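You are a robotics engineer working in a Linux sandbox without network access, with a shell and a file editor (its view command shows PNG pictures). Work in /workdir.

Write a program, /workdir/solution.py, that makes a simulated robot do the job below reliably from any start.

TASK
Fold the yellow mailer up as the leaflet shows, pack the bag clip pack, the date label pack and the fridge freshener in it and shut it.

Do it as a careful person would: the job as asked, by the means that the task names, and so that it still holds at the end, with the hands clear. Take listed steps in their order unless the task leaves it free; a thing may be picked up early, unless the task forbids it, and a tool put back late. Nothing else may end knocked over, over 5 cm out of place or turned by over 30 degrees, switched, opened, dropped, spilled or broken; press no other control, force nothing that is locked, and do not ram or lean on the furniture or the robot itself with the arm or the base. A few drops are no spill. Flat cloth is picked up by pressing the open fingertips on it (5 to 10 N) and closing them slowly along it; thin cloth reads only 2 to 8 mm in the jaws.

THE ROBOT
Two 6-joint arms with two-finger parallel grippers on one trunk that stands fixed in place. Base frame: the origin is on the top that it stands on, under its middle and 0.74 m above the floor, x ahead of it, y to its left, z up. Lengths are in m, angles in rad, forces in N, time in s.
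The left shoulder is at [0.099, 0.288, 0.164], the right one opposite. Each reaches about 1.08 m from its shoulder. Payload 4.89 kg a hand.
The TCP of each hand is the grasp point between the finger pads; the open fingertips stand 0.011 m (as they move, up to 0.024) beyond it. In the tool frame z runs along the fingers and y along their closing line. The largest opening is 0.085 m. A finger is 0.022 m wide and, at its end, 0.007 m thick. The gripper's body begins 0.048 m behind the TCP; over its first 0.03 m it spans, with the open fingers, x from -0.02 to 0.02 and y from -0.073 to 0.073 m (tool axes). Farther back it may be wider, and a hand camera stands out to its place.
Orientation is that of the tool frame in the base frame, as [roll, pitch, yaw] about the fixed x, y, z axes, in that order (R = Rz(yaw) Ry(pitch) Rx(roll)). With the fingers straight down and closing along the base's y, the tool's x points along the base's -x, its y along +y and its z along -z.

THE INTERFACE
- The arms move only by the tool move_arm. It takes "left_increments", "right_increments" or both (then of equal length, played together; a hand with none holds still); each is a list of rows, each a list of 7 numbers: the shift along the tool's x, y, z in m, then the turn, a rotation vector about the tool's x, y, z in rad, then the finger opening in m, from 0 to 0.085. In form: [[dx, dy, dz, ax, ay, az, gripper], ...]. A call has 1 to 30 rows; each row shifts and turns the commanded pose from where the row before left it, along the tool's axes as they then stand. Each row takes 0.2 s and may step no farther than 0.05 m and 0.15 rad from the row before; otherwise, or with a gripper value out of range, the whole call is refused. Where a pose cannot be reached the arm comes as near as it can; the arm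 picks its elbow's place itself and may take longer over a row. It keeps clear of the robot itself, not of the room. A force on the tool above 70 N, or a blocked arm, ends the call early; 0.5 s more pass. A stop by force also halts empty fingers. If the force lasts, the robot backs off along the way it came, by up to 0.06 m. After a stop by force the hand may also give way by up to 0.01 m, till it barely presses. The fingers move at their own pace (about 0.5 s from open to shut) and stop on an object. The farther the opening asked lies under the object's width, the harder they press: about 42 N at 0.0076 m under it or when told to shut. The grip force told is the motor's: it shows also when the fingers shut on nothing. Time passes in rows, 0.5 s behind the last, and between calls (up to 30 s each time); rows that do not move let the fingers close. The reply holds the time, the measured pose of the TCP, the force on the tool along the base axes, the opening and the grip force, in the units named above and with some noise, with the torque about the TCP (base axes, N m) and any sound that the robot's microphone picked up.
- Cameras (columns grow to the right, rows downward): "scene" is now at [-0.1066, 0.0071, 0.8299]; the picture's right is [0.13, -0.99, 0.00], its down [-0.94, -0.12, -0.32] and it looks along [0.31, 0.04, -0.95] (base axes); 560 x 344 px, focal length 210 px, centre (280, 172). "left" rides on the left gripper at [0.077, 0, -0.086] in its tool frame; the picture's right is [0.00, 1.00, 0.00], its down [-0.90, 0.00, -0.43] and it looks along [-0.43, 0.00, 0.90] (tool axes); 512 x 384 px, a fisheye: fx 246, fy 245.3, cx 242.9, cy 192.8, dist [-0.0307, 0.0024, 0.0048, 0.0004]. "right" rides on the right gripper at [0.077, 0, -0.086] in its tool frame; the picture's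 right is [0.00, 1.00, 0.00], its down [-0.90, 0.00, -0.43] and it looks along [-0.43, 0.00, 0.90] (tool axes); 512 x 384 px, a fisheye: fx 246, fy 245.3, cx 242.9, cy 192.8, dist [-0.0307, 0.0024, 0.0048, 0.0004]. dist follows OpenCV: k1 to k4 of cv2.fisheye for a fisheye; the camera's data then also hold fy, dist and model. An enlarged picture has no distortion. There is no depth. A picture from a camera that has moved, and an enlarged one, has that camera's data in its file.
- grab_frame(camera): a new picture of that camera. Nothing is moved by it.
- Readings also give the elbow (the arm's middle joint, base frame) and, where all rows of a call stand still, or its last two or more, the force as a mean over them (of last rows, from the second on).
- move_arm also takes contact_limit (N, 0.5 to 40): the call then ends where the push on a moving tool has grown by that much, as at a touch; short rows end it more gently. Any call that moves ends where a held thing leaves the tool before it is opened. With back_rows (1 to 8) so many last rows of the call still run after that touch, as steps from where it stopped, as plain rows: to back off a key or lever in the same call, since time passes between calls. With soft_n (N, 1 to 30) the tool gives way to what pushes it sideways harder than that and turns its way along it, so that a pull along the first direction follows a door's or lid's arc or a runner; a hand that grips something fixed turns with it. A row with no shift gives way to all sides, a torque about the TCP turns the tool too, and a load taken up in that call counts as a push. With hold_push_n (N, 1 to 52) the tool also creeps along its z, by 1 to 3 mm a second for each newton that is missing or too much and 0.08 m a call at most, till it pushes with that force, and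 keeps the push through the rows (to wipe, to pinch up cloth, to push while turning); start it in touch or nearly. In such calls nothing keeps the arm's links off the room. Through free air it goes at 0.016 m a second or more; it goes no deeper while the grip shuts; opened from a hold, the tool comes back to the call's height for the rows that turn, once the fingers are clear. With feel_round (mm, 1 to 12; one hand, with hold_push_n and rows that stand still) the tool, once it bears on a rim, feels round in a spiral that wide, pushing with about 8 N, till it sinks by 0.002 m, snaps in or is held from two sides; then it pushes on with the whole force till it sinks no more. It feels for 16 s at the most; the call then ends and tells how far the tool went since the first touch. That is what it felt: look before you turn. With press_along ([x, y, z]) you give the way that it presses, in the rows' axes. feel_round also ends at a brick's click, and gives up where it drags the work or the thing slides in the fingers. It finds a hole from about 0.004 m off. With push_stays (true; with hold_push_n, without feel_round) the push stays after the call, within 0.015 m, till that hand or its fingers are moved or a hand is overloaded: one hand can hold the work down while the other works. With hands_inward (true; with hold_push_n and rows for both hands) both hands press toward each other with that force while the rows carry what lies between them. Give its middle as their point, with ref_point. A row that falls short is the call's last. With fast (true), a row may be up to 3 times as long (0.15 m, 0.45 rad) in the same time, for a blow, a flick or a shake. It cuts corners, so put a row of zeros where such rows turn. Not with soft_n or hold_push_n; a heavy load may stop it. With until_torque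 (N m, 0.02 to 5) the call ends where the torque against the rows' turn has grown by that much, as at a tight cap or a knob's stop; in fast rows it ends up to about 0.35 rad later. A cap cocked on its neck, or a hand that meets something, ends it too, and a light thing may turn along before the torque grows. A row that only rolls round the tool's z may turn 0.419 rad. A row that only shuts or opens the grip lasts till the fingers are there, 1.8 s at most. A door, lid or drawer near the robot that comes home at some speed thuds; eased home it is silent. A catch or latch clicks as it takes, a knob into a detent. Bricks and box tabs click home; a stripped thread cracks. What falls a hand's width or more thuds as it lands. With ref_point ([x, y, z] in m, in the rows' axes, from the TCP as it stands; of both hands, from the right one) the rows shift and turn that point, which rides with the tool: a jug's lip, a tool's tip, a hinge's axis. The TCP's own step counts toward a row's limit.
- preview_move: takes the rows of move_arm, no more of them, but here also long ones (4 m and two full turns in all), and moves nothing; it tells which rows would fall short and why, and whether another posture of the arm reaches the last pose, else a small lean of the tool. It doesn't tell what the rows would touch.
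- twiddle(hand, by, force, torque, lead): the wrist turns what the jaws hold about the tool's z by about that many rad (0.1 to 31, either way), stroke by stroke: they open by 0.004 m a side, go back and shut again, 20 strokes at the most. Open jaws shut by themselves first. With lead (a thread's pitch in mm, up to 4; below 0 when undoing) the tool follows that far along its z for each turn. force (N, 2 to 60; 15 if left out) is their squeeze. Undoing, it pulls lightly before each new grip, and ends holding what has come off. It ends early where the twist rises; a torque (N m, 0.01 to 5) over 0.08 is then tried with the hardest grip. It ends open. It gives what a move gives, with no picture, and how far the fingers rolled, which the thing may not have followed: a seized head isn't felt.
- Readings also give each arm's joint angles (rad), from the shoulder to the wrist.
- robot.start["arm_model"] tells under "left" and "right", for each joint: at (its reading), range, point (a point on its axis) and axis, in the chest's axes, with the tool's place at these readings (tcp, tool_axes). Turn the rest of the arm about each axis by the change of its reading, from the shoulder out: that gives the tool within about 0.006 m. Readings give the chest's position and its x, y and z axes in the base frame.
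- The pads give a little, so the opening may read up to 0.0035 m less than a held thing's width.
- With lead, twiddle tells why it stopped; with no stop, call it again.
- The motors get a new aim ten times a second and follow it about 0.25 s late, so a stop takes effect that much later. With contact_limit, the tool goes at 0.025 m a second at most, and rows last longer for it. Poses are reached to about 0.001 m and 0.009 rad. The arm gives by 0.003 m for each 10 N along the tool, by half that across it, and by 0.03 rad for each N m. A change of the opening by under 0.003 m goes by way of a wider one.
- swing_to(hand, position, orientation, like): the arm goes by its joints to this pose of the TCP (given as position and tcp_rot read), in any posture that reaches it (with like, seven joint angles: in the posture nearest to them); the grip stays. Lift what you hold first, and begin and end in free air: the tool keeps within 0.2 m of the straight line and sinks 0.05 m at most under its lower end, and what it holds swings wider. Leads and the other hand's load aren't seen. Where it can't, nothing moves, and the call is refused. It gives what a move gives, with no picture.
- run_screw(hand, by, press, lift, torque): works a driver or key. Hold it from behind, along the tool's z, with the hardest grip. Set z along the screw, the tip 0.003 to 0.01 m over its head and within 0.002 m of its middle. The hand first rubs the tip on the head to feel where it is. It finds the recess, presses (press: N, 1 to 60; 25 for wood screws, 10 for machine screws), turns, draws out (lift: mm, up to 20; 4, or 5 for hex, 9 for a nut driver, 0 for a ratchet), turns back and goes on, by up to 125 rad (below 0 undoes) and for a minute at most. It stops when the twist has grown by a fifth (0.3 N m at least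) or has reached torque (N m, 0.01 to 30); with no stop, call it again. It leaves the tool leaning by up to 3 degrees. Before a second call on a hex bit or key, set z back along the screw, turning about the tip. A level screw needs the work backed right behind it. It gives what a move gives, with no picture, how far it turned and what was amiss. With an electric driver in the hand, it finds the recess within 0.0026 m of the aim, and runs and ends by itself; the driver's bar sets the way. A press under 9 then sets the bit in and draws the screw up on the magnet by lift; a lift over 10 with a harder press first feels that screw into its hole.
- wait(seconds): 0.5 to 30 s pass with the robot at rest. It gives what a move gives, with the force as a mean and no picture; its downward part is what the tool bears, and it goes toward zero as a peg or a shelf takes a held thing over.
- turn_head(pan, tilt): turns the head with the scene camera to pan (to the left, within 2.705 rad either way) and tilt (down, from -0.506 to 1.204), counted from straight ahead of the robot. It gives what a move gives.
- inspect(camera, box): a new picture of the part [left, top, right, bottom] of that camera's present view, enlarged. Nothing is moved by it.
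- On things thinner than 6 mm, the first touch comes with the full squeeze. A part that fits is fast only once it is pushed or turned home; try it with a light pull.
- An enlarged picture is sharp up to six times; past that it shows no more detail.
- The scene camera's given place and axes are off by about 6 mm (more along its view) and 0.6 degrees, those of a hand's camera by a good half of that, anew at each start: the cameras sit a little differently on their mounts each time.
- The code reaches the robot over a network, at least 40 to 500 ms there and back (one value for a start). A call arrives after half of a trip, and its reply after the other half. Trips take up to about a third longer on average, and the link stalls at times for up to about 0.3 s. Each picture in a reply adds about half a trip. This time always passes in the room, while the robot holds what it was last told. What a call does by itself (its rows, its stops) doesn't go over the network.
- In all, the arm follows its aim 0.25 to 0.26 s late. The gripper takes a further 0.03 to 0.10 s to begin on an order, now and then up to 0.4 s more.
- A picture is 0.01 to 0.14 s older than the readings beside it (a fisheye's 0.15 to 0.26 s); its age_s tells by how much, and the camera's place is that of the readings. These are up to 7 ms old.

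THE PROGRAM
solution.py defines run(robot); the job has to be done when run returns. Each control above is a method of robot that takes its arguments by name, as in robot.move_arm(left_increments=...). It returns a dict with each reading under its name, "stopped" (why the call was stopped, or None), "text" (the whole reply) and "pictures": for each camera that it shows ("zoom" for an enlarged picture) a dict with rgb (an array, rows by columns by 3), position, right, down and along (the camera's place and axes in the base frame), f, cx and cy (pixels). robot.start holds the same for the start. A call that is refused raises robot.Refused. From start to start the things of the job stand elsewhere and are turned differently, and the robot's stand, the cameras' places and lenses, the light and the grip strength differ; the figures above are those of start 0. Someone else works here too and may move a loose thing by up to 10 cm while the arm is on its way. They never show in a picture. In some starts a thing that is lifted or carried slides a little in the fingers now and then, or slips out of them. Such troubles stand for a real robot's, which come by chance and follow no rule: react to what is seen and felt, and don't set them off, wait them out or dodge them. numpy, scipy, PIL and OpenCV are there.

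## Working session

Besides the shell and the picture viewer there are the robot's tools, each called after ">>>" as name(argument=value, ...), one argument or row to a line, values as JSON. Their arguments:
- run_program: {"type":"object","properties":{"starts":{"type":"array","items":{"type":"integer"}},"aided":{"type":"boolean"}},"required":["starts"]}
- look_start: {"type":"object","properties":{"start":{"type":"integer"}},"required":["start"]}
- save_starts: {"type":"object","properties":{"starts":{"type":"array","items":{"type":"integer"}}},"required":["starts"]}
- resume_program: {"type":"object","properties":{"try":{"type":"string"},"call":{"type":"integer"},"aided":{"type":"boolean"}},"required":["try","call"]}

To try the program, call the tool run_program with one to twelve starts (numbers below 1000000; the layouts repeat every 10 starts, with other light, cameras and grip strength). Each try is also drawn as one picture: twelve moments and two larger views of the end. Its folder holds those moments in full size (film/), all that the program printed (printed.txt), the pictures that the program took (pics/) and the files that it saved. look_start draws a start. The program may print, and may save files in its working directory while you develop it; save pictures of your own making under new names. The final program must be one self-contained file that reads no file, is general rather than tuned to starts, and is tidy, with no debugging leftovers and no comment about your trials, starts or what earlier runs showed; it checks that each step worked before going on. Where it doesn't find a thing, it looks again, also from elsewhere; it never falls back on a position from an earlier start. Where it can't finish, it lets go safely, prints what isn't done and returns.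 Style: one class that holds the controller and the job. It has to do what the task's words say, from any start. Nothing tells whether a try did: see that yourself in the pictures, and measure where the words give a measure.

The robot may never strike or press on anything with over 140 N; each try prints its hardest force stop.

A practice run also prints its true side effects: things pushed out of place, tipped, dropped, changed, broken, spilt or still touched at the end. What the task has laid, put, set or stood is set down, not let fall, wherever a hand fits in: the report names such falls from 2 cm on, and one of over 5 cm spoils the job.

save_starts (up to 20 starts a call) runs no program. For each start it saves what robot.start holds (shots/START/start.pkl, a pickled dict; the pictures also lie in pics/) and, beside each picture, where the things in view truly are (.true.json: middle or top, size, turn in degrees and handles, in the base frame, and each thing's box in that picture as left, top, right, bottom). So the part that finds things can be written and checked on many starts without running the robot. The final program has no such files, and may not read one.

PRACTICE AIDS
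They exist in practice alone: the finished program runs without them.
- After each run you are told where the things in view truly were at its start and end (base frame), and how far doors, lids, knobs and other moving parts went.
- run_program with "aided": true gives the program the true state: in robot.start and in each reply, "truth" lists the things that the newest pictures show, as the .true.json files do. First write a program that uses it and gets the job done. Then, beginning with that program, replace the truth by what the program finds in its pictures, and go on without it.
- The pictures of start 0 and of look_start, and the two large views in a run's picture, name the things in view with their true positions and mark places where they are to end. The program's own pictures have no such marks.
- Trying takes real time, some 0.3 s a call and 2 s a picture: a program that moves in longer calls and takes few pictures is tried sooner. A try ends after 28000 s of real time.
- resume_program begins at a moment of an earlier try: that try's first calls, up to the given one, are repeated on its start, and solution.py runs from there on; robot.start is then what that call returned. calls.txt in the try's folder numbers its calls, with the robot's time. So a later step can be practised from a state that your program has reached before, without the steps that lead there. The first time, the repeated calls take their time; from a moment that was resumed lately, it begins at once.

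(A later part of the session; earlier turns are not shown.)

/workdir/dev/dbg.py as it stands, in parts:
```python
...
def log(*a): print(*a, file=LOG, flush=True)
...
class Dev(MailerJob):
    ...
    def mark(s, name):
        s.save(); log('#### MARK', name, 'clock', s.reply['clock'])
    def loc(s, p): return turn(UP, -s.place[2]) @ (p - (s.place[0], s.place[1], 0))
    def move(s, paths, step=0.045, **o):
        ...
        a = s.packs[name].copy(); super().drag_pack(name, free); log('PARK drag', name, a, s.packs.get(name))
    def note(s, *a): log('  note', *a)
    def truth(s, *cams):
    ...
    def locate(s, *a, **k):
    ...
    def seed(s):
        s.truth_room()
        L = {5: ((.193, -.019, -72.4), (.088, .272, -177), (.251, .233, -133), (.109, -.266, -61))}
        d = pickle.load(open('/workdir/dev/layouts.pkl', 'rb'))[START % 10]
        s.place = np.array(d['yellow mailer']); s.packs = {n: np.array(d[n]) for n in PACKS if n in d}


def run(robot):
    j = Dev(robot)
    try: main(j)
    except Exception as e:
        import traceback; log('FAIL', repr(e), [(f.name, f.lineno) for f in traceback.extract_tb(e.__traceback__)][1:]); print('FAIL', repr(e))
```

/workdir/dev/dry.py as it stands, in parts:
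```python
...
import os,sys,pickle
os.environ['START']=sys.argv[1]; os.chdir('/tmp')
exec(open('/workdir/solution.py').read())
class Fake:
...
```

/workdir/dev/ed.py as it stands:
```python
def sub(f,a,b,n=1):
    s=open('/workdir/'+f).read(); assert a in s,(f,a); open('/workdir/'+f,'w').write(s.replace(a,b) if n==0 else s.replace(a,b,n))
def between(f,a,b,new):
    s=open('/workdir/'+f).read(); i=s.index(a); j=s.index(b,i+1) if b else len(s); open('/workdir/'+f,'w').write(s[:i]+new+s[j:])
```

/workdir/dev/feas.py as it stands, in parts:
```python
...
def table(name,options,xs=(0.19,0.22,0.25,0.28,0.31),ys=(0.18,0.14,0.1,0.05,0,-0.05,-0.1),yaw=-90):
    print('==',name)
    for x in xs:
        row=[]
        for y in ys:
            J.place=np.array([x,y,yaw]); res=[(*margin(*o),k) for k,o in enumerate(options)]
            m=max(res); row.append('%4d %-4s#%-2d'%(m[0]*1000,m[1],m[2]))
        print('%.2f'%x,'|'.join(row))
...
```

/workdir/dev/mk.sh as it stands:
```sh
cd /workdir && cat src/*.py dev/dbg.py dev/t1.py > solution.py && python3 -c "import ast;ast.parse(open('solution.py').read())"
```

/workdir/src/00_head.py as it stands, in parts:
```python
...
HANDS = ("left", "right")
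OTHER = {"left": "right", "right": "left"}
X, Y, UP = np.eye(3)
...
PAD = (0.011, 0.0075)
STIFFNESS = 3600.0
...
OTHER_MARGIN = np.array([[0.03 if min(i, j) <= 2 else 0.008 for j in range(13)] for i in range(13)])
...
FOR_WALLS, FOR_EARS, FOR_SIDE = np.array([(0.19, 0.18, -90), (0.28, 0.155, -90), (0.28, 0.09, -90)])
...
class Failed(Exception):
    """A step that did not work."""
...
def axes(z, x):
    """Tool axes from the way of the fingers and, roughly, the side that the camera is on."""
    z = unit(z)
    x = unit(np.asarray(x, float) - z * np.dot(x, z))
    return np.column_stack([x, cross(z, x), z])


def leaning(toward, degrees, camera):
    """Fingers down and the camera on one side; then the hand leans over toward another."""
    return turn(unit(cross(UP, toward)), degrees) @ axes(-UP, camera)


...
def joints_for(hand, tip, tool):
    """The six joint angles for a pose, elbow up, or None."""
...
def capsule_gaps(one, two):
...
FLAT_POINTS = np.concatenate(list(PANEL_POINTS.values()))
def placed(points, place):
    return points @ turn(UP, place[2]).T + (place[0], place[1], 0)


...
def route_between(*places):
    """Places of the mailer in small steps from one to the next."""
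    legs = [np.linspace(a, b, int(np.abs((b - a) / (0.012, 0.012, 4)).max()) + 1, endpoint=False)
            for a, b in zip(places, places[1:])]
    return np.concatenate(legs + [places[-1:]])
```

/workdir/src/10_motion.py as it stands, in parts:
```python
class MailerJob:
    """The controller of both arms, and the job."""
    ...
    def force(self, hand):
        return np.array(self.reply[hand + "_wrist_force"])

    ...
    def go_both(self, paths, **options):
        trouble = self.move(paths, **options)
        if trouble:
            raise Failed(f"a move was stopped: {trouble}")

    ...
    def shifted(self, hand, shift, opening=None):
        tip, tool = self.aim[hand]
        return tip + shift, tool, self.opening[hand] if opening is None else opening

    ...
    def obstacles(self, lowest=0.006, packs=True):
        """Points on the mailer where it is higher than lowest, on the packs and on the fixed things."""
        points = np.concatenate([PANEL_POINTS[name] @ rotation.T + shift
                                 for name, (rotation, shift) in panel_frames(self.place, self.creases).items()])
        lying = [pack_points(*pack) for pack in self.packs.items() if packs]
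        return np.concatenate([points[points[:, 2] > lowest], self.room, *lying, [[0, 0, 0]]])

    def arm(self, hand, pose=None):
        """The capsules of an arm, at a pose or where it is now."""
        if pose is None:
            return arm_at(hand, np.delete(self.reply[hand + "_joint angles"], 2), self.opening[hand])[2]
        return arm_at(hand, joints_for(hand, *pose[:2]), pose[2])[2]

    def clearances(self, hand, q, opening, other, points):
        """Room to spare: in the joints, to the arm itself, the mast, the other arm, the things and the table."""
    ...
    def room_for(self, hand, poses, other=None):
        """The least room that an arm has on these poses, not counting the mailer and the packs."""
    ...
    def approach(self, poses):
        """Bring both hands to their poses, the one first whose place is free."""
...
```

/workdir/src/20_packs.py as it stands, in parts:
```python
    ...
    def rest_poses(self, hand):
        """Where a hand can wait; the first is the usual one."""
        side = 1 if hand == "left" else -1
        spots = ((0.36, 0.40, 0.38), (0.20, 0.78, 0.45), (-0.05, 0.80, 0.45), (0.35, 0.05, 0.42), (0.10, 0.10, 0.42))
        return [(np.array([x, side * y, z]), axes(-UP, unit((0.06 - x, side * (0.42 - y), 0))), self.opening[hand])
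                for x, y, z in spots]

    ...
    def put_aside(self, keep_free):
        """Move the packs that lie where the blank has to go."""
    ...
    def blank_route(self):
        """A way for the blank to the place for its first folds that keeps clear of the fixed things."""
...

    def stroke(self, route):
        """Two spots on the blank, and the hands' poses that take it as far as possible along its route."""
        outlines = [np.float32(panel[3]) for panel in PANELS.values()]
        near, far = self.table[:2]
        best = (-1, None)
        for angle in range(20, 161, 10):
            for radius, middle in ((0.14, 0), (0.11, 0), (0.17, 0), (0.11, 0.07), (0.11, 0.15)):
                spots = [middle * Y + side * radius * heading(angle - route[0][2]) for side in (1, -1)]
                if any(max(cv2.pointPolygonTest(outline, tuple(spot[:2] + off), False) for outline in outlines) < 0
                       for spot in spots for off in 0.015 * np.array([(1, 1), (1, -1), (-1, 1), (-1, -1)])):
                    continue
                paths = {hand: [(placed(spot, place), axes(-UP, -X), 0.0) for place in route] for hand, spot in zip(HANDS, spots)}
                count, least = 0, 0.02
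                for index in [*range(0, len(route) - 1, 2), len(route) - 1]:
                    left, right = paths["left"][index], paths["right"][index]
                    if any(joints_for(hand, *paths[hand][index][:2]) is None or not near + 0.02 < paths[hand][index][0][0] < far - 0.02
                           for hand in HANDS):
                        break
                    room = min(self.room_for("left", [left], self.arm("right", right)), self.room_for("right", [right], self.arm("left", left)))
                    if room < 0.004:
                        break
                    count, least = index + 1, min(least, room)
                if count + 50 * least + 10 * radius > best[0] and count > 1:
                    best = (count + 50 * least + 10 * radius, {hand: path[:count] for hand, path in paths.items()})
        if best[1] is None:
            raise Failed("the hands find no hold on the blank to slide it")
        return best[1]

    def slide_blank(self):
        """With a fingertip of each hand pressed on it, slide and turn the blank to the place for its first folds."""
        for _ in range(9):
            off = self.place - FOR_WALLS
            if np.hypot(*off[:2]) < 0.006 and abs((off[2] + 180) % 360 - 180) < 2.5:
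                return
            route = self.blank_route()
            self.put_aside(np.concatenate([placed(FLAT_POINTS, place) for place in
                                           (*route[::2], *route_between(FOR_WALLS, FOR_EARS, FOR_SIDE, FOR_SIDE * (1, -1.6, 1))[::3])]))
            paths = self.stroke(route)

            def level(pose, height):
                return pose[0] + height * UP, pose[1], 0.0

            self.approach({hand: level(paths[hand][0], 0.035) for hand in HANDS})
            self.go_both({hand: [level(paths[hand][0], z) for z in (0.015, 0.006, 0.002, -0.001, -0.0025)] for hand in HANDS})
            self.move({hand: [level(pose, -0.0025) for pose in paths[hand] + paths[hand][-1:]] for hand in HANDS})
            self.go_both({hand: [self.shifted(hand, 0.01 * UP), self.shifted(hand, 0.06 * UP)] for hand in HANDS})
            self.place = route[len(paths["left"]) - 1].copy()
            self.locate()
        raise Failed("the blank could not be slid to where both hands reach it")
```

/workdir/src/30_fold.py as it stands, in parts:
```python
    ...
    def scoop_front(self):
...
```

View /workdir/runs/024_start5/film.png

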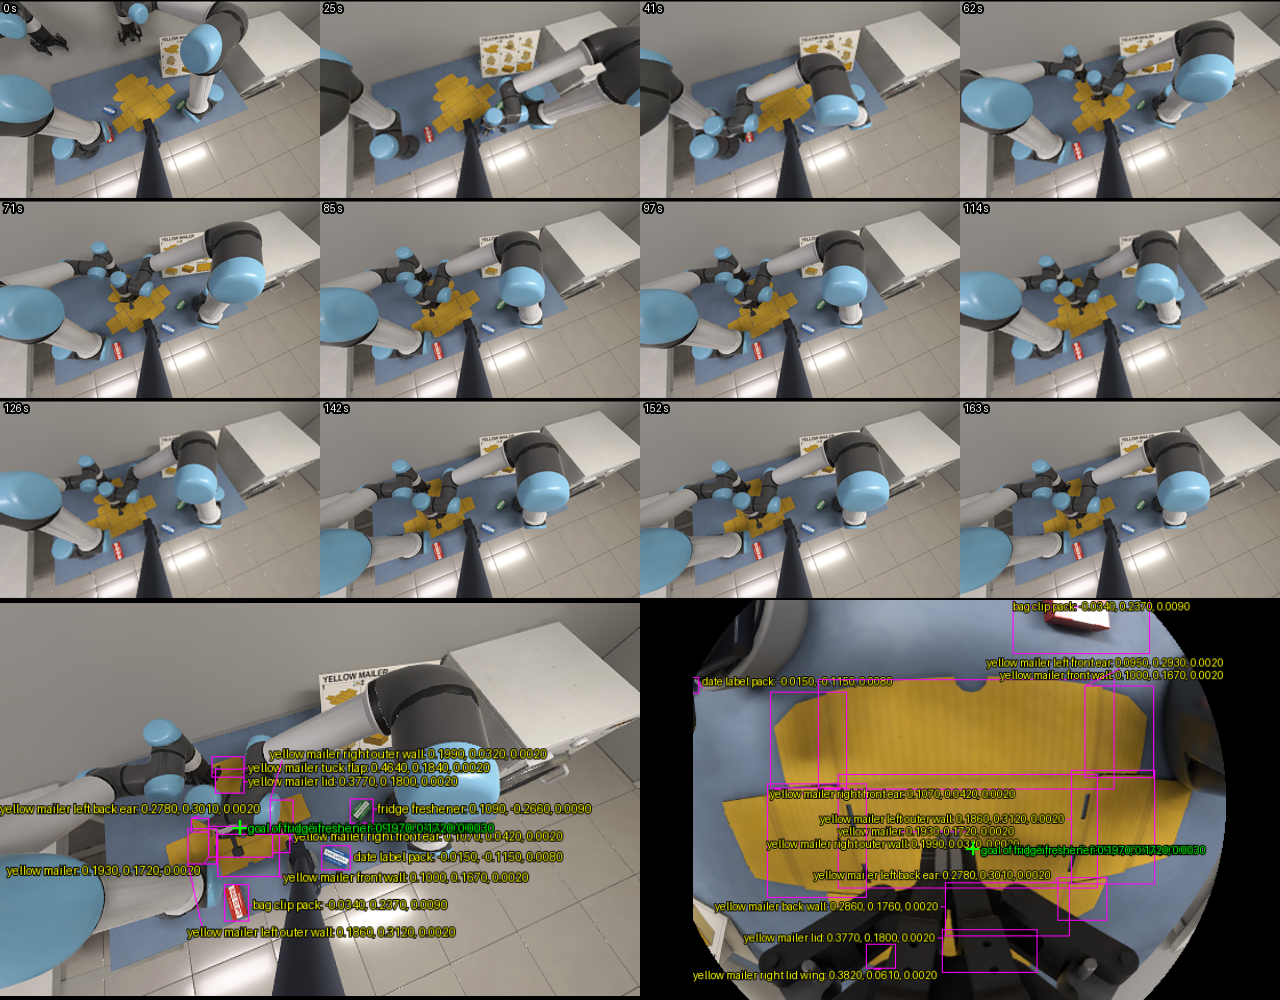

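```bash
cd /workdir; cat dev/ed.py; python3 - <<'E'
import sys; sys.path.insert(0,'dev')
from ed import *
between('src/20_packs.py','    def stroke(self, route):','    def slide_blank(self):','''    def stroke(self, route):
        """The poses of both hands, far apart on the blank, that take it as far as possible along its route."""
        near, far = self.table[:2]
        spots = [np.array([side * x, y, 0]) for side in (1, -1) for x, y in
                 ((0.218, 0), (0.14, 0), (0.124, -0.088), (0.124, 0.088), (0.122, 0.19), (0.05, -0.093), (0.04, 0.272))]
        marks = [*range(0, len(route) - 1, 2), len(route) - 1]
        paths = [[(placed(spot, place), axes(-UP, -X), 0.0) for place in route] for spot in spots]

        def reach(hand, path):
            away = self.arm(OTHER[hand], self.rest_poses(OTHER[hand])[2])
            for count, index in enumerate(marks):
                if not near + 0.02 < path[index][0][0] < far - 0.02 or self.room_for(hand, [path[index]], away) < 0.006:
                    return count
            return len(marks)

        reaches = {hand: [reach(hand, path) for path in paths] for hand in HANDS}
        best = (0, None)
        for i, j in np.ndindex(len(spots), len(spots)):
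            apart, count = np.linalg.norm(spots[i] - spots[j]), 0
            if apart < 0.24 or paths[i][0][0][1] < paths[j][0][0][1] - 0.05:
                continue
            for index in marks[:min(reaches["left"][i], reaches["right"][j])]:
                gaps = capsule_gaps(self.arm("left", paths[i][index]), self.arm("right", paths[j][index]))
                if (gaps - OTHER_MARGIN).min() < 0.015:
                    break
                count = index + 1
            if count > 1 and count * min(apart, 0.36) + apart > best[0]:
                best = (count * min(apart, 0.36) + apart, {"left": paths[i][:count], "right": paths[j][:count]})
        if best[1] is None:
            raise Failed("the hands find no hold on the blank to slide it")
        return best[1]

''')
s=open('src/20_packs.py').read()
i=s.index('    def slide_blank(self):')
s=s[:i]+'''    def slide_blank(self):
        """With a fingertip of each hand pressed on it, slide and turn the blank to the place for its first folds."""
        for _ in range(10):
            off = self.place - FOR_WALLS
            if np.hypot(*off[:2]) < 0.008 and abs((off[2] + 180) % 360 - 180) < 3:
                return
            route = self.blank_route()
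            self.put_aside(np.concatenate([placed(FLAT_POINTS, place) for place in
                                           (*route[::2], *route_between(FOR_WALLS, FOR_EARS, FOR_SIDE, FOR_SIDE * (1, -1.6, 1))[::3])]))
            paths = self.stroke(route)

            def level(pose, height):
                return pose[0] + height * UP, pose[1], 0.0

            self.approach({hand: level(paths[hand][0], 0.035) for hand in HANDS})
            self.go_both({hand: [level(paths[hand][0], z) for z in (0.015, 0.006, 0.002, -0.001, -0.003)] for hand in HANDS})
            depth = {hand: -0.003 - np.clip((20 - self.force(hand)[2]) / STIFFNESS, -0.002, 0.004) for hand in HANDS}
            self.move({hand: [level(pose, depth[hand]) for pose in paths[hand][:1] + paths[hand] + paths[hand][-1:]] for hand in HANDS})
            self.go_both({hand: [self.shifted(hand, 0.01 * UP), self.shifted(hand, 0.06 * UP)] for hand in HANDS})
            self.place = route[len(paths["left"]) - 1].copy()
            self.locate()
        raise Failed("the blank could not be slid to where both hands reach it")
'''
open('src/20_packs.py','w').write(s)
E
cat > dev/t1.py <<'E'


def main(j):
    j.seed()
    j.slide_blank(); j.mark('slid')
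    j.scoop_front(); j.locate(); j.mark('front scooped')
E
sh dev/mk.sh; for s in 1 2 3 4 5 6 7 8 9; do (echo == $s; python3 dev/dry.py $s 2>&1 | tail -5 ) > /tmp/d$s.txt & done; wait; cat /tmp/d?.txt; nproc
```

```text
def sub(f,a,b,n=1):
    s=open('/workdir/'+f).read(); assert a in s,(f,a); open('/workdir/'+f,'w').write(s.replace(a,b) if n==0 else s.replace(a,b,n))
def between(f,a,b,new):
    s=open('/workdir/'+f).read(); i=s.index(a); j=s.index(b,i+1) if b else len(s); open('/workdir/'+f,'w').write(s[:i]+new+s[j:])
== 1
FAIL Failed('the hands find no hold on the blank to slide it')
clock 142.2 calls 45 cpu 130.1 [ 0.1722  0.0971 40.3077] {'bag ': array([ 0.005, -0.225, 42.   ]), 'date': array([ -0.17 ,  -0.025, 180.   ]), 'frid': array([-0.32,  0.  ,  0.  ])}
== 2
FAIL Failed('the hands find no hold on the blank to slide it')
clock 185.4 calls 69 cpu 135.4 [  0.1942   0.1034 -26.381 ] {'date': array([-0.195,  0.025, 45.   ]), 'bag ': array([-0.12 , -0.125,  0.   ]), 'frid': array([-0.27, -0.15,  0.  ])}
== 3
FAIL Failed('there is no free way for the right hand')
clock 46.8 calls 18 cpu 114.8 [ 0.232  0.069 76.   ] {'date': array([  0.053,  -0.198, -74.   ]), 'bag ': array([  0.23 ,  -0.325, -71.   ]), 'frid': array([-0.195,  0.05 ,  0.   ])}
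== 4
FAIL Failed('the hands find no hold on the blank to slide it')
clock 49.2 calls 18 cpu 90.7 [  0.188   0.16  107.   ] {'date': array([   0.055,   -0.225, -137.   ]), 'frid': array([  0.279,   0.497, 130.   ]), 'bag ': array([ -0.195,   0.025, 135.   ])}
== 5
clock 86.0 calls 32 cpu 57.2 [  0.19   0.18 -90.  ] {'frid': array([  0.109,  -0.266, -61.   ]), 'bag ': array([  -0.04 ,    0.235, -177.   ]), 'date': array([ -0.015,  -0.115, 225.   ])}
== 6
clock 117.4 calls 42 cpu 65.5 [  0.19   0.18 -90.  ] {'bag ': array([   0.002,    0.188, -103.   ]), 'date': array([ 0.235, -0.64 ,  0.   ]), 'frid': array([0.435, 0.41 , 0.   ])}
== 7
FAIL Failed('the hands find no hold on the blank to slide it')
clock 77.6 calls 27 cpu 67.6 [  0.038  -0.175 -93.   ] {'frid': array([  -0.013,   -0.657, -106.   ]), 'date': array([-0.08,  0.21,  0.  ]), 'bag ': array([ 0.12 , -0.715,  0.   ])}
== 8
clock 128.0 calls 48 cpu 88.7 [  0.19   0.18 -90.  ] {'frid': array([  0.196,  -0.426, 176.   ]), 'bag ': array([-0.04 ,  0.135,  0.   ]), 'date': array([ 0.21 , -0.665,  0.   ])}
== 9
FAIL Failed('there is no free way for the right hand')
clock 24.4 calls 7 cpu 118.1 [  0.202  -0.008 101.   ] {'date': array([  0.255,  -0.34 , 121.   ]), 'frid': array([ 0.183,  0.369, 88.   ]), 'bag ': array([  0.078,  -0.279, 113.   ])}
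2
```

```bash
cd /workdir; python3 - <<'E'
import sys; sys.path.insert(0,'dev')
from ed import *
between('src/20_packs.py','    def stroke(self, route):','    def slide_blank(self):','''    def stroke(self, route):
        """The poses of both hands, far apart on the blank, that take it as far as possible along its route."""
        near, far = self.table[:2]
        spots = [np.array([side * x, y, 0]) for side in (1, -1) for x, y in
                 ((0.218, 0), (0.14, 0), (0.124, -0.088), (0.124, 0.088), (0.122, 0.19), (0.06, -0.093), (0.05, 0.272),
                  (0.06, 0.093), (0.06, 0))]
        marks = [*range(0, len(route) - 1, 3), len(route) - 1]
        reaches = {hand: [] for hand in HANDS}
        for hand in HANDS:
            away = self.arm(OTHER[hand], self.rest_poses(OTHER[hand])[2])
            for spot, tool in [(spot, leaning(X, lean, -X)) for spot in spots for lean in (0, 25)]:
                path, arms = [(placed(spot, place) + PAD[0] * abs(tool[2, 0]) * UP, tool, 0.0) for place in route], []
                for pose in [path[index] for index in marks]:
                    if not near + 0.02 < pose[0][0] < far - 0.02 or self.room_for(hand, [pose], away) < 0.008:
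                        break
                    arms.append(self.arm(hand, pose))
                reaches[hand].append((path, arms))
        best = (0, None)
        for (left, left_arms), (right, right_arms) in [(a, b) for a in reaches["left"] for b in reaches["right"]]:
            apart, count = min(0.34, np.linalg.norm(left[0][0] - right[0][0])), 0
            if apart < 0.19 or left[0][0][1] < right[0][0][1] - 0.05:
                continue
            for index, one, two in zip(marks, left_arms, right_arms):
                if (capsule_gaps(one, two) - OTHER_MARGIN).min() < 0.015:
                    break
                count = index + 1
            worth = (count + 3) * apart ** 2 - 0.01 * (left[0][0][2] + right[0][0][2]) / PAD[0]
            if count > 1 and worth > best[0]:
                best = (worth, {"left": left[:count], "right": right[:count]})
        if best[1] is None:
            raise Failed("the hands find no hold on the blank to slide it")
        return best[1]

''')
sub('src/20_packs.py','for _ in range(10):\n            off','for _ in range(14):\n            off')
sub('dev/dbg.py',"    def note(s","    def stroke(s, route):\n        r = super().stroke(route); log('STROKE', s.place, len(r['left']), len(route), [(np.round(s.loc(p[0][0]) * 1000), p[0][1][0, 2].round(1)) for p in r.values()]); return r\n    def note(s")
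sub('dev/dry.py',"os.chdir('/tmp')","os.makedirs('/tmp/d'+sys.argv[1],exist_ok=True); os.chdir('/tmp/d'+sys.argv[1])")
E
sh dev/mk.sh; cat > dev/dr.sh <<'E'
cd /workdir; export OMP_NUM_THREADS=1 OPENBLAS_NUM_THREADS=1
echo $* | tr ' ' '\n' | xargs -P2 -I{} sh -c 'python3 dev/dry.py {} > /tmp/o{}.txt 2>&1'
for s in $*; do echo == $s; grep -h "${G:-STROKE\|FAIL}" /tmp/d$s/log.txt | cut -c1-220; grep -v ^FAIL /tmp/o$s.txt | tail -4 | cut -c1-220; done
E
sh dev/dr.sh 1 2 3 4 7 9
```

```text
== 1
STROKE [ 0.169  0.082 64.   ] 28 40 [(array([60., 93.,  5.]), np.float64(-0.4)), (array([-60., -93.,   5.]), np.float64(-0.4))]
STROKE [  0.1835   0.1498 -42.6154] 7 13 [(array([-122.,  190.,    5.]), np.float64(-0.4)), (array([124., -88.,   5.]), np.float64(-0.4))]
STROKE [  0.1868   0.1649 -66.3077] 7 7 [(array([-124.,   88.,    5.]), np.float64(-0.4)), (array([218.,  -0.,   0.]), np.float64(0.0))]
clock 187.0 calls 62 cpu 39.0 [  0.19   0.18 -90.  ] {'bag ': array([ 0.005, -0.225, 42.   ]), 'date': array([ -0.17 ,  -0.025, 180.   ]), 'frid': array([-0.32,  0.  ,  0.  ])}
== 2
STROKE [ 0.201 -0.021 77.   ] 37 43 [(array([124.,  88.,   5.]), np.float64(-0.4)), (array([-60., -93.,   5.]), np.float64(-0.4))]
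STROKE [  0.1916   0.1513 -66.1429] 7 7 [(array([-124.,   88.,    5.]), np.float64(-0.4)), (array([218.,   0.,   0.]), np.float64(0.0))]
clock 191.6 calls 67 cpu 42.2 [  0.19   0.18 -90.  ] {'date': array([-0.195,  0.025, 45.   ]), 'bag ': array([-0.12 , -0.125,  0.   ]), 'frid': array([-0.27, -0.15,  0.  ])}
== 3
FAIL Failed('there is no free way for the right hand') [('main', 914), ('slide_blank', 728), ('put_aside', 654), ('take', 538), ('make_way', 478), ('travel', 461), ('plan', 457)]
clock 46.8 calls 18 cpu 28.0 [ 0.232  0.069 76.   ] {'date': array([  0.053,  -0.198, -74.   ]), 'bag ': array([  0.23 ,  -0.325, -71.   ]), 'frid': array([-0.195,  0.05 ,  0.   ])}
== 4
STROKE [  0.188   0.16  107.   ] 19 42 [(array([60., 93.,  5.]), np.float64(-0.4)), (array([-124.,  -88.,    5.]), np.float64(-0.4))]
STROKE [  0.1889   0.1688 178.561 ] 13 24 [(array([-140.,   -0.,    5.]), np.float64(-0.4)), (array([ 50., 272.,   0.]), np.float64(0.0))]
STROKE [  0.1895   0.1746 226.2683] 12 12 [(array([-124.,   88.,    5.]), np.float64(-0.4)), (array([140.,  -0.,   5.]), np.float64(-0.4))]
clock 127.0 calls 46 cpu 17.0 [  0.19   0.18 270.  ] {'date': array([   0.055,   -0.225, -137.   ]), 'frid': array([  0.279,   0.497, 130.   ]), 'bag ': array([ -0.195,   0.025, 135.   ])}
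== 7
STROKE [  0.038  -0.175 -93.   ] 31 31 [(array([-124.,   88.,    5.]), np.float64(-0.4)), (array([122., 190.,   5.]), np.float64(-0.4))]
clock 132.8 calls 46 cpu 11.3 [  0.19   0.18 -90.  ] {'frid': array([  -0.013,   -0.657, -106.   ]), 'date': array([-0.08,  0.21,  0.  ]), 'bag ': array([ 0.12 , -0.715,  0.   ])}
== 9
FAIL Failed('there is no free way for the right hand') [('main', 914), ('slide_blank', 728), ('put_aside', 654), ('take', 538), ('make_way', 478), ('travel', 461), ('plan', 457)]
clock 24.4 calls 7 cpu 25.7 [  0.202  -0.008 101.   ] {'date': array([  0.255,  -0.34 , 121.   ]), 'frid': array([ 0.183,  0.369, 88.   ]), 'bag ': array([  0.078,  -0.279, 113.   ])}
```

```bash
cd /workdir; cat > /tmp/dbgp.py <<'E'
import sys; sys.argv=['x','9']
src=open('/workdir/dev/dry.py').read().split('F=Fake()')[0]
exec(src)
_p=MailerJob.plan
def plan(s,hand,pose):
    try: return _p(s,hand,pose)
    except Failed:
        sc=(max(pose[2], s.opening[hand]), s.arm(OTHER[hand]), s.obstacles())
        a,b=joints_for(hand,*s.aim[hand]),joints_for(hand,*pose[:2])
        print(hand,s.aim[hand][0],pose[0],s.aim[OTHER[hand]][0]); print(a,b)
        for t in np.linspace(0,1,11): print(s.clearances(hand,a+(b-a)*t,*sc))
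        raise
Dev.plan=plan
F=Fake(); run(F)
E
python3 /tmp/dbgp.py; cat /tmp/d9/log.txt | cut -c1-200
```

```text
right [ 0.35 -0.05  0.42] [-0.05 -0.8   0.45] [ 0.255 -0.34   0.066]
[ 0.617  -0.068   1.3854  1.3174  1.5708 -0.2891] [-2.1981 -0.2247  1.4358  1.2111  1.5708 -0.3456]
[0.2171 0.0682 0.2007 0.0123 0.1159 0.114 ]
[0.2181 0.0682 0.1802 0.0526 0.1015 0.114 ]
[0.2191 0.0682 0.1768 0.0411 0.096  0.114 ]
[0.2201 0.0682 0.1882 0.0153 0.0963 0.114 ]
[ 0.2211  0.0682  0.2135 -0.0203  0.097   0.114 ]
[ 0.2221  0.0682  0.2504 -0.0627  0.1015  0.114 ]
[ 0.2231  0.0682  0.2908 -0.0995  0.1048  0.114 ]
[ 0.2241  0.0682  0.2957 -0.0665  0.1071  0.114 ]
[ 0.2251  0.0682  0.3046 -0.0451  0.1137  0.114 ]
[ 0.2001  0.0682  0.3093 -0.0191  0.1295  0.114 ]
[0.1438 0.0682 0.3093 0.0155 0.1535 0.114 ]
FAIL Failed('there is no free way for the right hand')
PARK date label pack None
PARK fridge freshener None
5.6 travel r [ -69 -137  420] e [-0. -0.  0.] F [0 0 0] w85  
20.4 travel l [-332   49   56] e [-0.  0. -0.] F [0 0 0] w0  
21.4 <lambda> l [-332   49   16] e [0. 0. 0.] F [0 0 0] w0  
23.2 drag_pack l [-336   11   16] e [-0.  0.  0.] F [0 0 0] w0  
24.4 release l [-336   11   66] e [ 0.  0. -0.] F [0 0 0] w0  
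PARK drag date label pack [  0.217  -0.343 121.   ] [  0.255  -0.34  121.   ]
PARK date label pack ('left', (1, 15, 0), array([ -0.195,   0.035, 135.   ]))
PARK fridge freshener None
FAIL Failed('there is no free way for the right hand') [('main', 914), ('slide_blank', 728), ('put_aside', 654), ('take', 538), ('make_way', 478), ('travel', 461), ('plan', 6), ('plan', 457)]
```

>>> run_program(
  starts=[5,1],
  aided=true,
)

```text
start 5: the program ran to its end; ended at 135 s after 64 calls; force stops 0; side effects: none; picture: runs/025_start5/film.png
truly, at the start (base frame, m): yellow mailer middle [0.193, -0.019, 0.002], turned -72.0 degrees; bag clip pack middle [0.088, 0.272, 0.009], turned -177.0 degrees; yellow mailer inside top [0.197, -0.018, 0.003], turned -72.0 degrees; date label pack middle [0.251, 0.233, 0.008], turned -133.0 degrees; fridge freshener middle [0.109, -0.266, 0.009], turned -61.0 degrees; yellow mailer right lid wing middle [0.405, -0.077, 0.002], turned to 0.0 degrees (shut 90.0, open 0.0); yellow mailer tuck flap middle [0.453, 0.063, 0.002], turned to -0.0 degrees (shut 90.0, open 0.0); yellow mailer lid middle [0.369, 0.037, 0.002], turned to -0.0 degrees (shut 90.0, open 0.0); yellow mailer right back ear middle [0.318, -0.111, 0.002], turned to 0.0 degrees (shut 90.0, open 0.0); yellow mailer back wall middle [0.282, 0.009, 0.002], turned to -0.0 degrees (shut 90.0, open 0.0); yellow mailer left lid wing middle [0.333, 0.15, 0.002], turned to 0.0 degrees (shut 90.0, open 0.0); yellow mailer right wall top middle [0.248, -0.19, 0.002], turned to 0.0 degrees (shut 90.0, open 0.0); yellow mailer right outer wall middle [0.236, -0.152, 0.002], turned to -0.0 degrees (shut 90.0, open 0.0); yellow mailer right inner wall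 middle [0.26, -0.228, 0.002], turned to 0.0 degrees (shut 90.0, open 0.0); mailer leaflet middle [0.427, -0.448, 0.133], turned -101.0 degrees; yellow mailer left back ear middle [0.243, 0.128, 0.002], turned to 0.0 degrees (shut 90.0, open 0.0)
truly, at the end (base frame, m): yellow mailer middle [0.193, 0.177, 0.002], turned -89.0 degrees; bag clip pack middle [-0.035, 0.237, 0.009], turned -176.0 degrees; yellow mailer inside top [0.197, 0.177, 0.003], turned -89.0 degrees; date label pack middle [-0.015, -0.114, 0.008], turned -135.0 degrees; fridge freshener middle [0.109, -0.266, 0.009], turned -61.0 degrees; yellow mailer right back ear middle [0.286, 0.053, 0.002], turned to 0.1 degrees (shut 90.0, open 0.0); yellow mailer right outer wall middle [0.195, 0.037, 0.002], turned to 0.0 degrees (shut 90.0, open 0.0); yellow mailer back wall middle [0.286, 0.178, 0.002], turned to 0.0 degrees (shut 90.0, open 0.0); yellow mailer right wall top middle [0.196, -0.003, 0.002], turned to -0.1 degrees (shut 90.0, open 0.0); yellow mailer front wall middle [0.1, 0.175, 0.002], turned to 0.4 degrees (shut 90.0, open 0.0); yellow mailer right front ear middle [0.103, 0.05, 0.002], turned to 0.1 degrees (shut 90.0, open 0.0); yellow mailer right inner wall middle [0.196, -0.042, 0.002], turned to 0.1 degrees (shut 90.0, open 0.0); yellow mailer right lid wing middle [0.379, 0.06, 0.002], turned to 0.1 degrees (shut 90.0, open 0.0); yellow mailer lid middle [0.377, 0.179, 0.002], turned to -0.0 degrees (shut 90.0, open 0.0); yellow mailer left back ear middle [0.283, 0.303, 0.002], turned to 0.2 degrees (shut 90.0, open 0.0); yellow mailer left outer wall middle [0.191, 0.317, 0.002], turned to 0.0 degrees (shut 90.0, open 0.0)
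truly, parts that move: yellow mailer right lid wing turns from 90 (shut) to 0 (open) degrees: 0 at the start, 0 to 0.1 on the way, 0.1 at the end; yellow mailer tuck flap turns from 90 (shut) to 0 (open) degrees: -0 at the start, -0 to 0.3 on the way, 0 at the end; yellow mailer lid turns from 90 (shut) to 0 (open) degrees: -0 at the start, -0 to -0 on the way, -0 at the end; yellow mailer right back ear turns from 90 (shut) to 0 (open) degrees: 0 at the start, 0 to 0.1 on the way, 0.1 at the end; yellow mailer back wall turns from 90 (shut) to 0 (open) degrees: -0 at the start, -0 to -0 on the way, 0 at the end; yellow mailer left lid wing turns from 90 (shut) to 0 (open) degrees: 0 at the start, -0.1 to 0 on the way, 0 at the end; yellow mailer right wall top turns from 90 (shut) to 0 (open) degrees: 0 at the start, -0.4 to 0 on the way, -0.1 at the end; yellow mailer right outer wall turns from 90 (shut) to 0 (open) degrees: -0 at the start, -0 to -0 on the way, 0 at the end

start 1: the program ran to its end; ended at 81 s after 19 calls; force stops 0; side effects: kit fresh is still touched; picture: runs/025_start1/film.png
truly, at the start (base frame, m): yellow mailer middle [0.169, 0.082, 0.002], turned 64.0 degrees; bag clip pack middle [0.133, -0.245, 0.009], turned 42.0 degrees; yellow mailer inside top [0.165, 0.084, 0.003], turned 64.0 degrees; date label pack middle [0.261, -0.181, 0.008], turned 174.0 degrees; fridge freshener middle [0.259, 0.446, 0.009], turned -126.0 degrees; yellow mailer front wall middle [0.253, 0.042, 0.002], turned to -0.0 degrees (shut 90.0, open 0.0); yellow mailer right front ear middle [0.306, 0.155, 0.002], turned to -0.0 degrees (shut 90.0, open 0.0); yellow mailer left front ear middle [0.198, -0.071, 0.002], turned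 to -0.0 degrees (shut 90.0, open 0.0)
truly, at the end (base frame, m): yellow mailer middle [0.169, 0.082, 0.002], turned 64.0 degrees; bag clip pack middle [0.133, -0.245, 0.009], turned 42.0 degrees; fridge freshener middle [0.26, 0.446, 0.053], turned -126.0 degrees; yellow mailer right inner wall middle [0.264, 0.279, 0.002], turned to 0.0 degrees (shut 90.0, open 0.0); yellow mailer right wall top middle [0.247, 0.244, 0.002], turned to 0.0 degrees (shut 90.0, open 0.0); yellow mailer right outer wall middle [0.229, 0.208, 0.002], turned to -0.0 degrees (shut 90.0, open 0.0); yellow mailer right back ear middle [0.14, 0.234, 0.002], turned to 0.0 degrees (shut 90.0, open 0.0); yellow mailer right lid wing middle [0.055, 0.269, 0.002], turned to 0.0 degrees (shut 90.0, open 0.0); yellow mailer right front ear middle [0.306, 0.155, 0.002], turned to -0.0 degrees (shut 90.0, open 0.0); yellow mailer back wall middle [0.085, 0.122, 0.002], turned to -0.0 degrees (shut 90.0, open 0.0); yellow mailer lid middle [0.003, 0.161, 0.002], turned to -0.0 degrees (shut 90.0, open 0.0); yellow mailer front wall middle [0.253, 0.042, 0.002], turned to -0.0 degrees (shut 90.0, open 0.0); yellow mailer tuck flap middle [-0.077, 0.199, 0.002], turned to -0.0 degrees (shut 90.0, open 0.0); mailer leaflet middle [-0.168, 0.522, 0.133], turned 77.0 degrees
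truly, parts that move: yellow mailer front wall turns from 90 (shut) to 0 (open) degrees: -0 at the start, -0 to -0 on the way, -0 at the end; yellow mailer right front ear turns from 90 (shut) to 0 (open) degrees: -0 at the start, -0 to -0 on the way, -0 at the end; yellow mailer left front ear turns from 90 (shut) to 0 (open) degrees: -0 at the start, -0 to -0 on the way, -0 at the end; yellow mailer right inner wall turns from 90 (shut) to 0 (open) degrees: 0 at the start, 0 to 0 on the way, 0 at the end; yellow mailer right wall top turns from 90 (shut) to 0 (open) degrees: 0 at the start, 0 to 0 on the way, 0 at the end; yellow mailer left wall top turns from 90 (shut) to 0 (open) degrees: 0 at the start, 0 to 0 on the way, 0 at the end; yellow mailer left inner wall turns from 90 (shut) to 0 (open) degrees: 0 at the start, 0 to 0 on the way, 0 at the end; yellow mailer left outer wall turns from 90 (shut) to 0 (open) degrees: -0 at the start, -0 to -0 on the way, -0 at the end
FAIL Failed('there is no free way for the right hand')
```

```bash
cd /workdir; grep -A40 "STROKE" runs/025_start5/log.txt | cut -c1-170 | tail -42; echo; tail -12 runs/025_start1/log.txt | cut -c1-250
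```

```text
71.4 slide_blank r [17 -5 58] e [-0.5  3.8  2. ] F [1 1 0] w0 
  TRUTH locate M[25.  2.  2.]/-87.0/t0
STROKE [  0.192    0.155  -87.0688] 4 4 [(array([ 60., -93.,   0.]), np.float64(0.0)), (array([ 50., 272.,   0.]), np.float64(0.0))]
77.3 travel r [ 54 269  32] e [ 4.2 -2.9 -3.5] F [ 0  0 -1] w0 
80.8 travel l [ 61 -92  35] e [1.3 1.3 0.2] F [0 0 0] w0 
82.7 slide_blank l [ 62 -93   2] e [1.9 0.2 5.3] F [-3  2 14] w0 
82.7 slide_blank r [ 49 272   2] e [-1.4  0.3  5.3] F [ 2 -4 11] w0 
84.8 slide_blank l [ 33 -97   2] e [ 2.9 -0.4  6.7] F [ 5 -1 12] w0 
84.8 slide_blank r [ 39 272   2] e [-0.2  3.4  7.6] F [ 4  2 12] w0 
86.3 slide_blank l [ 28 -96  58] e [-2.   1.   2.4] F [0 0 0] w0 
86.3 slide_blank r [ 38 268  54] e [-1.  -0.  -0.8] F [0 0 0] w0 
  TRUTH locate M[9. 1. 2.]/-89.0/t0
STROKE [  0.191    0.171  -88.8907] 2 2 [(array([ 60., -93.,   0.]), np.float64(0.0)), (array([ 50., 272.,   0.]), np.float64(0.0))]
90.2 travel r [ 50 272  36] e [-0.4  0.1  0.5] F [0 0 1] w0 
91.9 travel l [ 63 -94  34] e [ 3.2 -0.7 -1.3] F [-1  0  0] w0 
93.8 slide_blank l [ 61 -94   2] e [ 0.9 -0.8  5.2] F [-3 -3 15] w0 
93.8 slide_blank r [ 50 274   2] e [0.2 1.6 5.3] F [ 4 -3 11] w0 
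95.5 slide_blank l [ 54 -95   2] e [ 4.3 -0.   6.6] F [ 7  2 20] w0 
95.5 slide_blank r [ 48 273   2] e [1.3 3.  7.8] F [ 4  0 15] w0 
97.0 slide_blank l [ 49 -96  57] e [ 0.3 -1.   0.8] F [0 0 1] w0 
97.0 slide_blank r [ 47 270  55] e [ 0.8 -0.4  0.3] F [-1  0  0] w0 
  TRUTH locate M[3. 1. 2.]/-89.0/t0
#### MARK slid clock 97.0
100.6 travel l [  59 -146   36] e [-0.6 -0.5 -0.5] F [-1  0  0] w0 
106.3 travel r [61 30 37] e [ 1.2 -0.1 -0.2] F [ 0  1 -1] w0 
108.0 press r [58 31  7] e [-2.4  1.4  3.6] F [-2  0  6] w0 
109.0 press r [58 31  7] e [-2.4  1.4  9.5] F [ 3 -6 19] w0 
110.1 press r [58 31  7] e [-2.4  1.4 11.6] F [ 3 -4 24] w0 
111.4 meet_edge l [  61 -145    3] e [ 0.8  0.2 -0.8] F [1 0 0] w0 
113.2 meet_edge l [  60 -145    0] e [-0.1  0.6  6.6] F [0 1 0] w0 4 (left hand): the force on the tool changed 
114.2 meet_edge l [  60 -145    0] e [0. 0. 1.] F [-2  0  4] w0 
116.4 meet_edge l [  60 -139    0] e [-0.3  5.5  0.9] F [ 0 -4  4] w0 
  note met [ 0.0018  0.     -0.0004]
120.9 scoop_front l [  60 -116   45] e [-0.4  0.6 -0.6] F [-2  0  0] w0 
  TRUTH scooped M[0. 2. 2.]/-89.0/t0
127.1 scoop_front l [ 60 -86  52] e [ 0.2 -0.1 -0.2] F [0 0 0] w0 
  TRUTH raised M[0. 2. 2.]/-89.0/t0
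130.3 scoop_front l [  59 -135   30] e [-0.7  0.1  1.4] F [0 0 1] w0 
131.6 scoop_front l [  60 -135   90] e [ 0.9  0.5 -0.2] F [ 0 -1  0] w0 
132.9 release r [59 31 37] e [-0.9  1.1 11.6] F [-1  0  0] w0 
  TRUTH locate M[0. 2. 2.]/-89.0/t0
#### MARK front scooped clock 132.9

41.9 set_down r [-244  258   10] e [ 0.5 -0.   0.2] F [ 0  0 -1] w49 
43.9 set_down r [-245  258    0] e [-0.1  0.5  8.3] F [0 0 2] w49 6 (right hand): the force on the tool changed by as much as was asked; the commanded pose now lies on the row's line, as far along as the tool got
45.2 set_down r [-245  258    0] e [-0.1  0.1 -0.1] F [1 0 1] w72 
47.0 set_down r [-246  257   60] e [-1.8 -1.  -0.3] F [0 1 0] w72 
PARK fridge freshener ('right', (-1, 0, 0), array([-0.32,  0.  ,  0.  ]))
PARK bag clip pack None
72.8 travel r [367  78  63] e [ 0.1 -0.7  2.5] F [0 0 0] w67 
75.0 take r [367  79  25] e [ 0.3  0.2 -0.1] F [-1  0  0] w67 
76.8 take r [367  79   1] e [-0.   0.1  0.4] F [0 1 0] w67 
78.7 take r [367  79   2] e [ 0.  -0.   0.9] F [-1  0  1] w45 
80.6 take r [366  78  46] e [-0.6 -0.8 -0.9] F [ 0 -1 -1] w45 
FAIL Failed('there is no free way for the right hand') [('main', 914), ('slide_blank', 728), ('put_aside', 656), ('carry', 665), ('travel', 461), ('plan', 457)]
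```

```bash
cd /workdir; grep -A9 "STROKE" runs/025_start5/log.txt | cut -c1-170 | head -11; for r in runs/01[0-9]*; do echo $r $(grep -c hold_push $r/solution.py) $(grep -m1 -c "5,15" $r/solution.py); done; f=$(grep -l "(5,15)\|(5, 15)" runs/*/solution.py | head -1); echo $f; tail -32 $f | cut -c1-220; cat $(dirname $f)/log.txt | cut -c1-200 | tail -24
```

```text
STROKE [  0.193  -0.019 -72.   ] 18 18 [(array([-122.,  190.,    0.]), np.float64(0.0)), (array([218.,   0.,   0.]), np.float64(0.0))]
56.4 travel r [217  -2  33] e [-0.7 -2.2 -2. ] F [0 0 0] w0 
63.2 travel l [-123  187   34] e [-1.  -2.8 -0.8] F [-1  0  0] w0 
65.0 slide_blank l [-120  193    2] e [1.6 2.7 5.2] F [-2 -2 12] w0 
65.0 slide_blank r [218   1   2] e [0.2 0.8 5.1] F [-2 -7 17] w0 
69.9 slide_blank l [-244  281    2] e [3.8 3.7 7.1] F [ 6 -5 23] w0 
69.9 slide_blank r [19 -6  2] e [2.1 2.9 5.8] F [ 6  0 15] w0 
71.4 slide_blank l [-248  280   55] e [-0.9  2.6 -0.3] F [-1 -1 -1] w0 
71.4 slide_blank r [17 -5 58] e [-0.5  3.8  2. ] F [1 1 0] w0 
  TRUTH locate M[25.  2.  2.]/-87.0/t0
STROKE [  0.192    0.155  -87.0688] 4 4 [(array([ 60., -93.,   0.]), np.float64(0.0)), (array([ 50., 272.,   0.]), np.float64(0.0))]
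runs/010_start5 3 0
runs/011_start5 1 0
runs/012_start5 3 0
runs/013_start5 3 0
runs/014_start5 3 0
runs/015_start5 4 1
runs/016_start5 1 0
runs/017_start5 1 0
runs/018_start5 1 0
runs/019_start2 1 0
runs/015_start5/solution.py
def tilt(az,deg,xaz):
    """tool leaning deg from vertical with the hand toward azimuth az, camera side toward azimuth xaz"""
    a=rad(az); R=frame_zx((0,0,-1),(np.cos(rad(xaz)),np.sin(rad(xaz)),0))
    return Rot.from_rotvec(rad(deg)*np.array([-np.sin(a),np.cos(a),0])).as_matrix()@R
def run(robot):
    b=Base(robot)
    b.setframe((0.249,-0.009),rad(-75))
    h=0.0565;L=0.073;x=0.055
    D=tilt(0,0,0)
    def P(a,th=0,d=0.0):
        a=rad(a); t=rad(th)
        e=np.array((x,-h-(L-d)*np.cos(a)-0.0015*np.sin(a),(L-d)*np.sin(a)))
        return e+0.0075*np.array((0,-np.cos(t),-np.sin(t)))+0.0005*np.array((0,0,0))
    b.go('left',(b.cmd('left')+(0,0,0.02),),((0.055,0.036,0.03),tilt(110,30,180)),((0.055,0.036,0.01),))
    b.go('left',((0.055,0.036,-0.003),),step=0.005)
    for v in range(3):
        b.go('right',((x,-0.141,0.004),D),((x,-0.141,-0.001),),((x,-0.138,-0.001),))
        b.go('right',*[(None,)]*5,hold_push_n=10,press=(0,1,0))
        if v==0: b.go('right',*[(None,)]*3)
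        o=b.cmd('right')-P(0); o[2]=0; log(o)
        if v==0:
            b.go('right',*[(P(a)+o,) for a in (1,2.5,5,8,11,14,17,20,23)],hold_push_n=10,press=(0,1,0))
        if v==1:
            b.go('right',*[(P(a,t,0.0003*k)+o,tilt(-90,t,0)) for k,(a,t) in enumerate(((1,0),(2,3),(3,7),(4,11),(5,15),(6,19),(8,23),(10,27),(13,30),(16,30),(20,30)))])
        if v==2:
            b.go('right',*[(P(a,t,0.00*k)+o,tilt(-90,t,0)) for k,(a,t) in enumerate(((1,0),(2,3),(3,7),(4,11),(5,15),(6,19),(8,23),(10,27),(13,30),(16,30),(20,30)))],hold_push_n=8,press=(0,1,0))
        T=b.truth('right')
        f=T['yellow mailer front wall']['now']
        if f>10:
            b.go('right',*[(None,)]*5)
        b.go('right',(b.cmd('right')+(0,-0.02,0),))
        b.truth('right',tag='free')
23.9 r [  55.4 -138.9   -0.4] err [ 0.4 -0.9  0.6] 0.003 F [-0.7  1.   2.8] w 0.0
25.8 r [  55.8 -135.6   -0.5] err [0.8 2.4 0.5] 0.012 F [ 1.6 -8.7  5. ] w 0.0
27.3 r [  55.8 -135.5   -0.5] err [0.  0.1 0. ] 0.000 F [ 2.6 -7.8  5.5] w 0.0
[0.0008 0.0014 0.    ]
30.0 r [  56.1 -126.9   27.9] err [ 0.4  3.5 -0.6] 0.009 F [0.3 0.3 0.3] w 0.0
TRUTH  M[1. 2. 2.]/-76.0/t0 rwt=1
31.6 r [  55.9 -148.4   27.3] err [-0.2 -1.5 -0.6] 0.002 F [-0.3 -0.3  0.1] w 0.0
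TRUTH free M[1. 2. 2.]/-76.0/t0 rwt=1
33.7 r [  54.3 -138.8   -0.4] err [-0.7 -0.8  0.6] 0.005 F [ 0.8 -1.5  3.6] w 0.0
35.6 r [  54.2 -134.    -0.3] err [-0.8  4.   0.7] 0.009 F [ 1.3 -8.1  6.1] w 0.0
[-0.0008  0.003   0.    ]
38.7 r [  54.7 -127.4   18.5] err [ 0.4 -1.1 -1.7] 0.004 F [-1.2 -7.6 -1.6] w 0.0
TRUTH  M[1. 3. 2.]/-76.0/t0 fw=16 rwt=1
41.1 r [  54.9 -127.3   18.6] err [ 0.7 -1.  -1.6] 0.002 F [-0.2 -7.5 -2.3] w 0.0
42.2 r [  55.4 -144.1   18.8] err [ 1.2  2.2 -1.4] 0.007 F [-0.  -0.9 -1.1] w 0.0
TRUTH free M[1. 3. 2.]/-76.0/t0 fw=2 rwt=1
44.9 r [  55.9 -134.6   -0.5] err [0.9 3.4 0.5] 0.007 F [ 0.9 -1.8  3.6] w 0.0
46.7 r [  56.4 -132.3   -0.6] err [1.4 5.7 0.4] 0.003 F [ 2.  -9.2  6.2] w 0.0
[0.0014 0.0047 0.    ]
49.9 r [  56.9 -123.9   19.4] err [ 0.5  3.5 -1.9] 0.002 F [ 0.5 -5.4 -2.1] w 0.0
TRUTH  M[1. 4. 2.]/-75.0/t0 fw=20 rwt=1
52.3 r [  56.9 -124.    19.2] err [ 0.  -0.1 -0.2] 0.003 F [-0.4 -4.7 -2.4] w 0.0
53.5 r [  57.4 -143.    20.1] err [0.5 0.9 0.8] 0.005 F [-0.1  0.1 -0.4] w 0.0
TRUTH free M[1. 4. 2.]/-75.0/t0 fw=5 rwt=1
```

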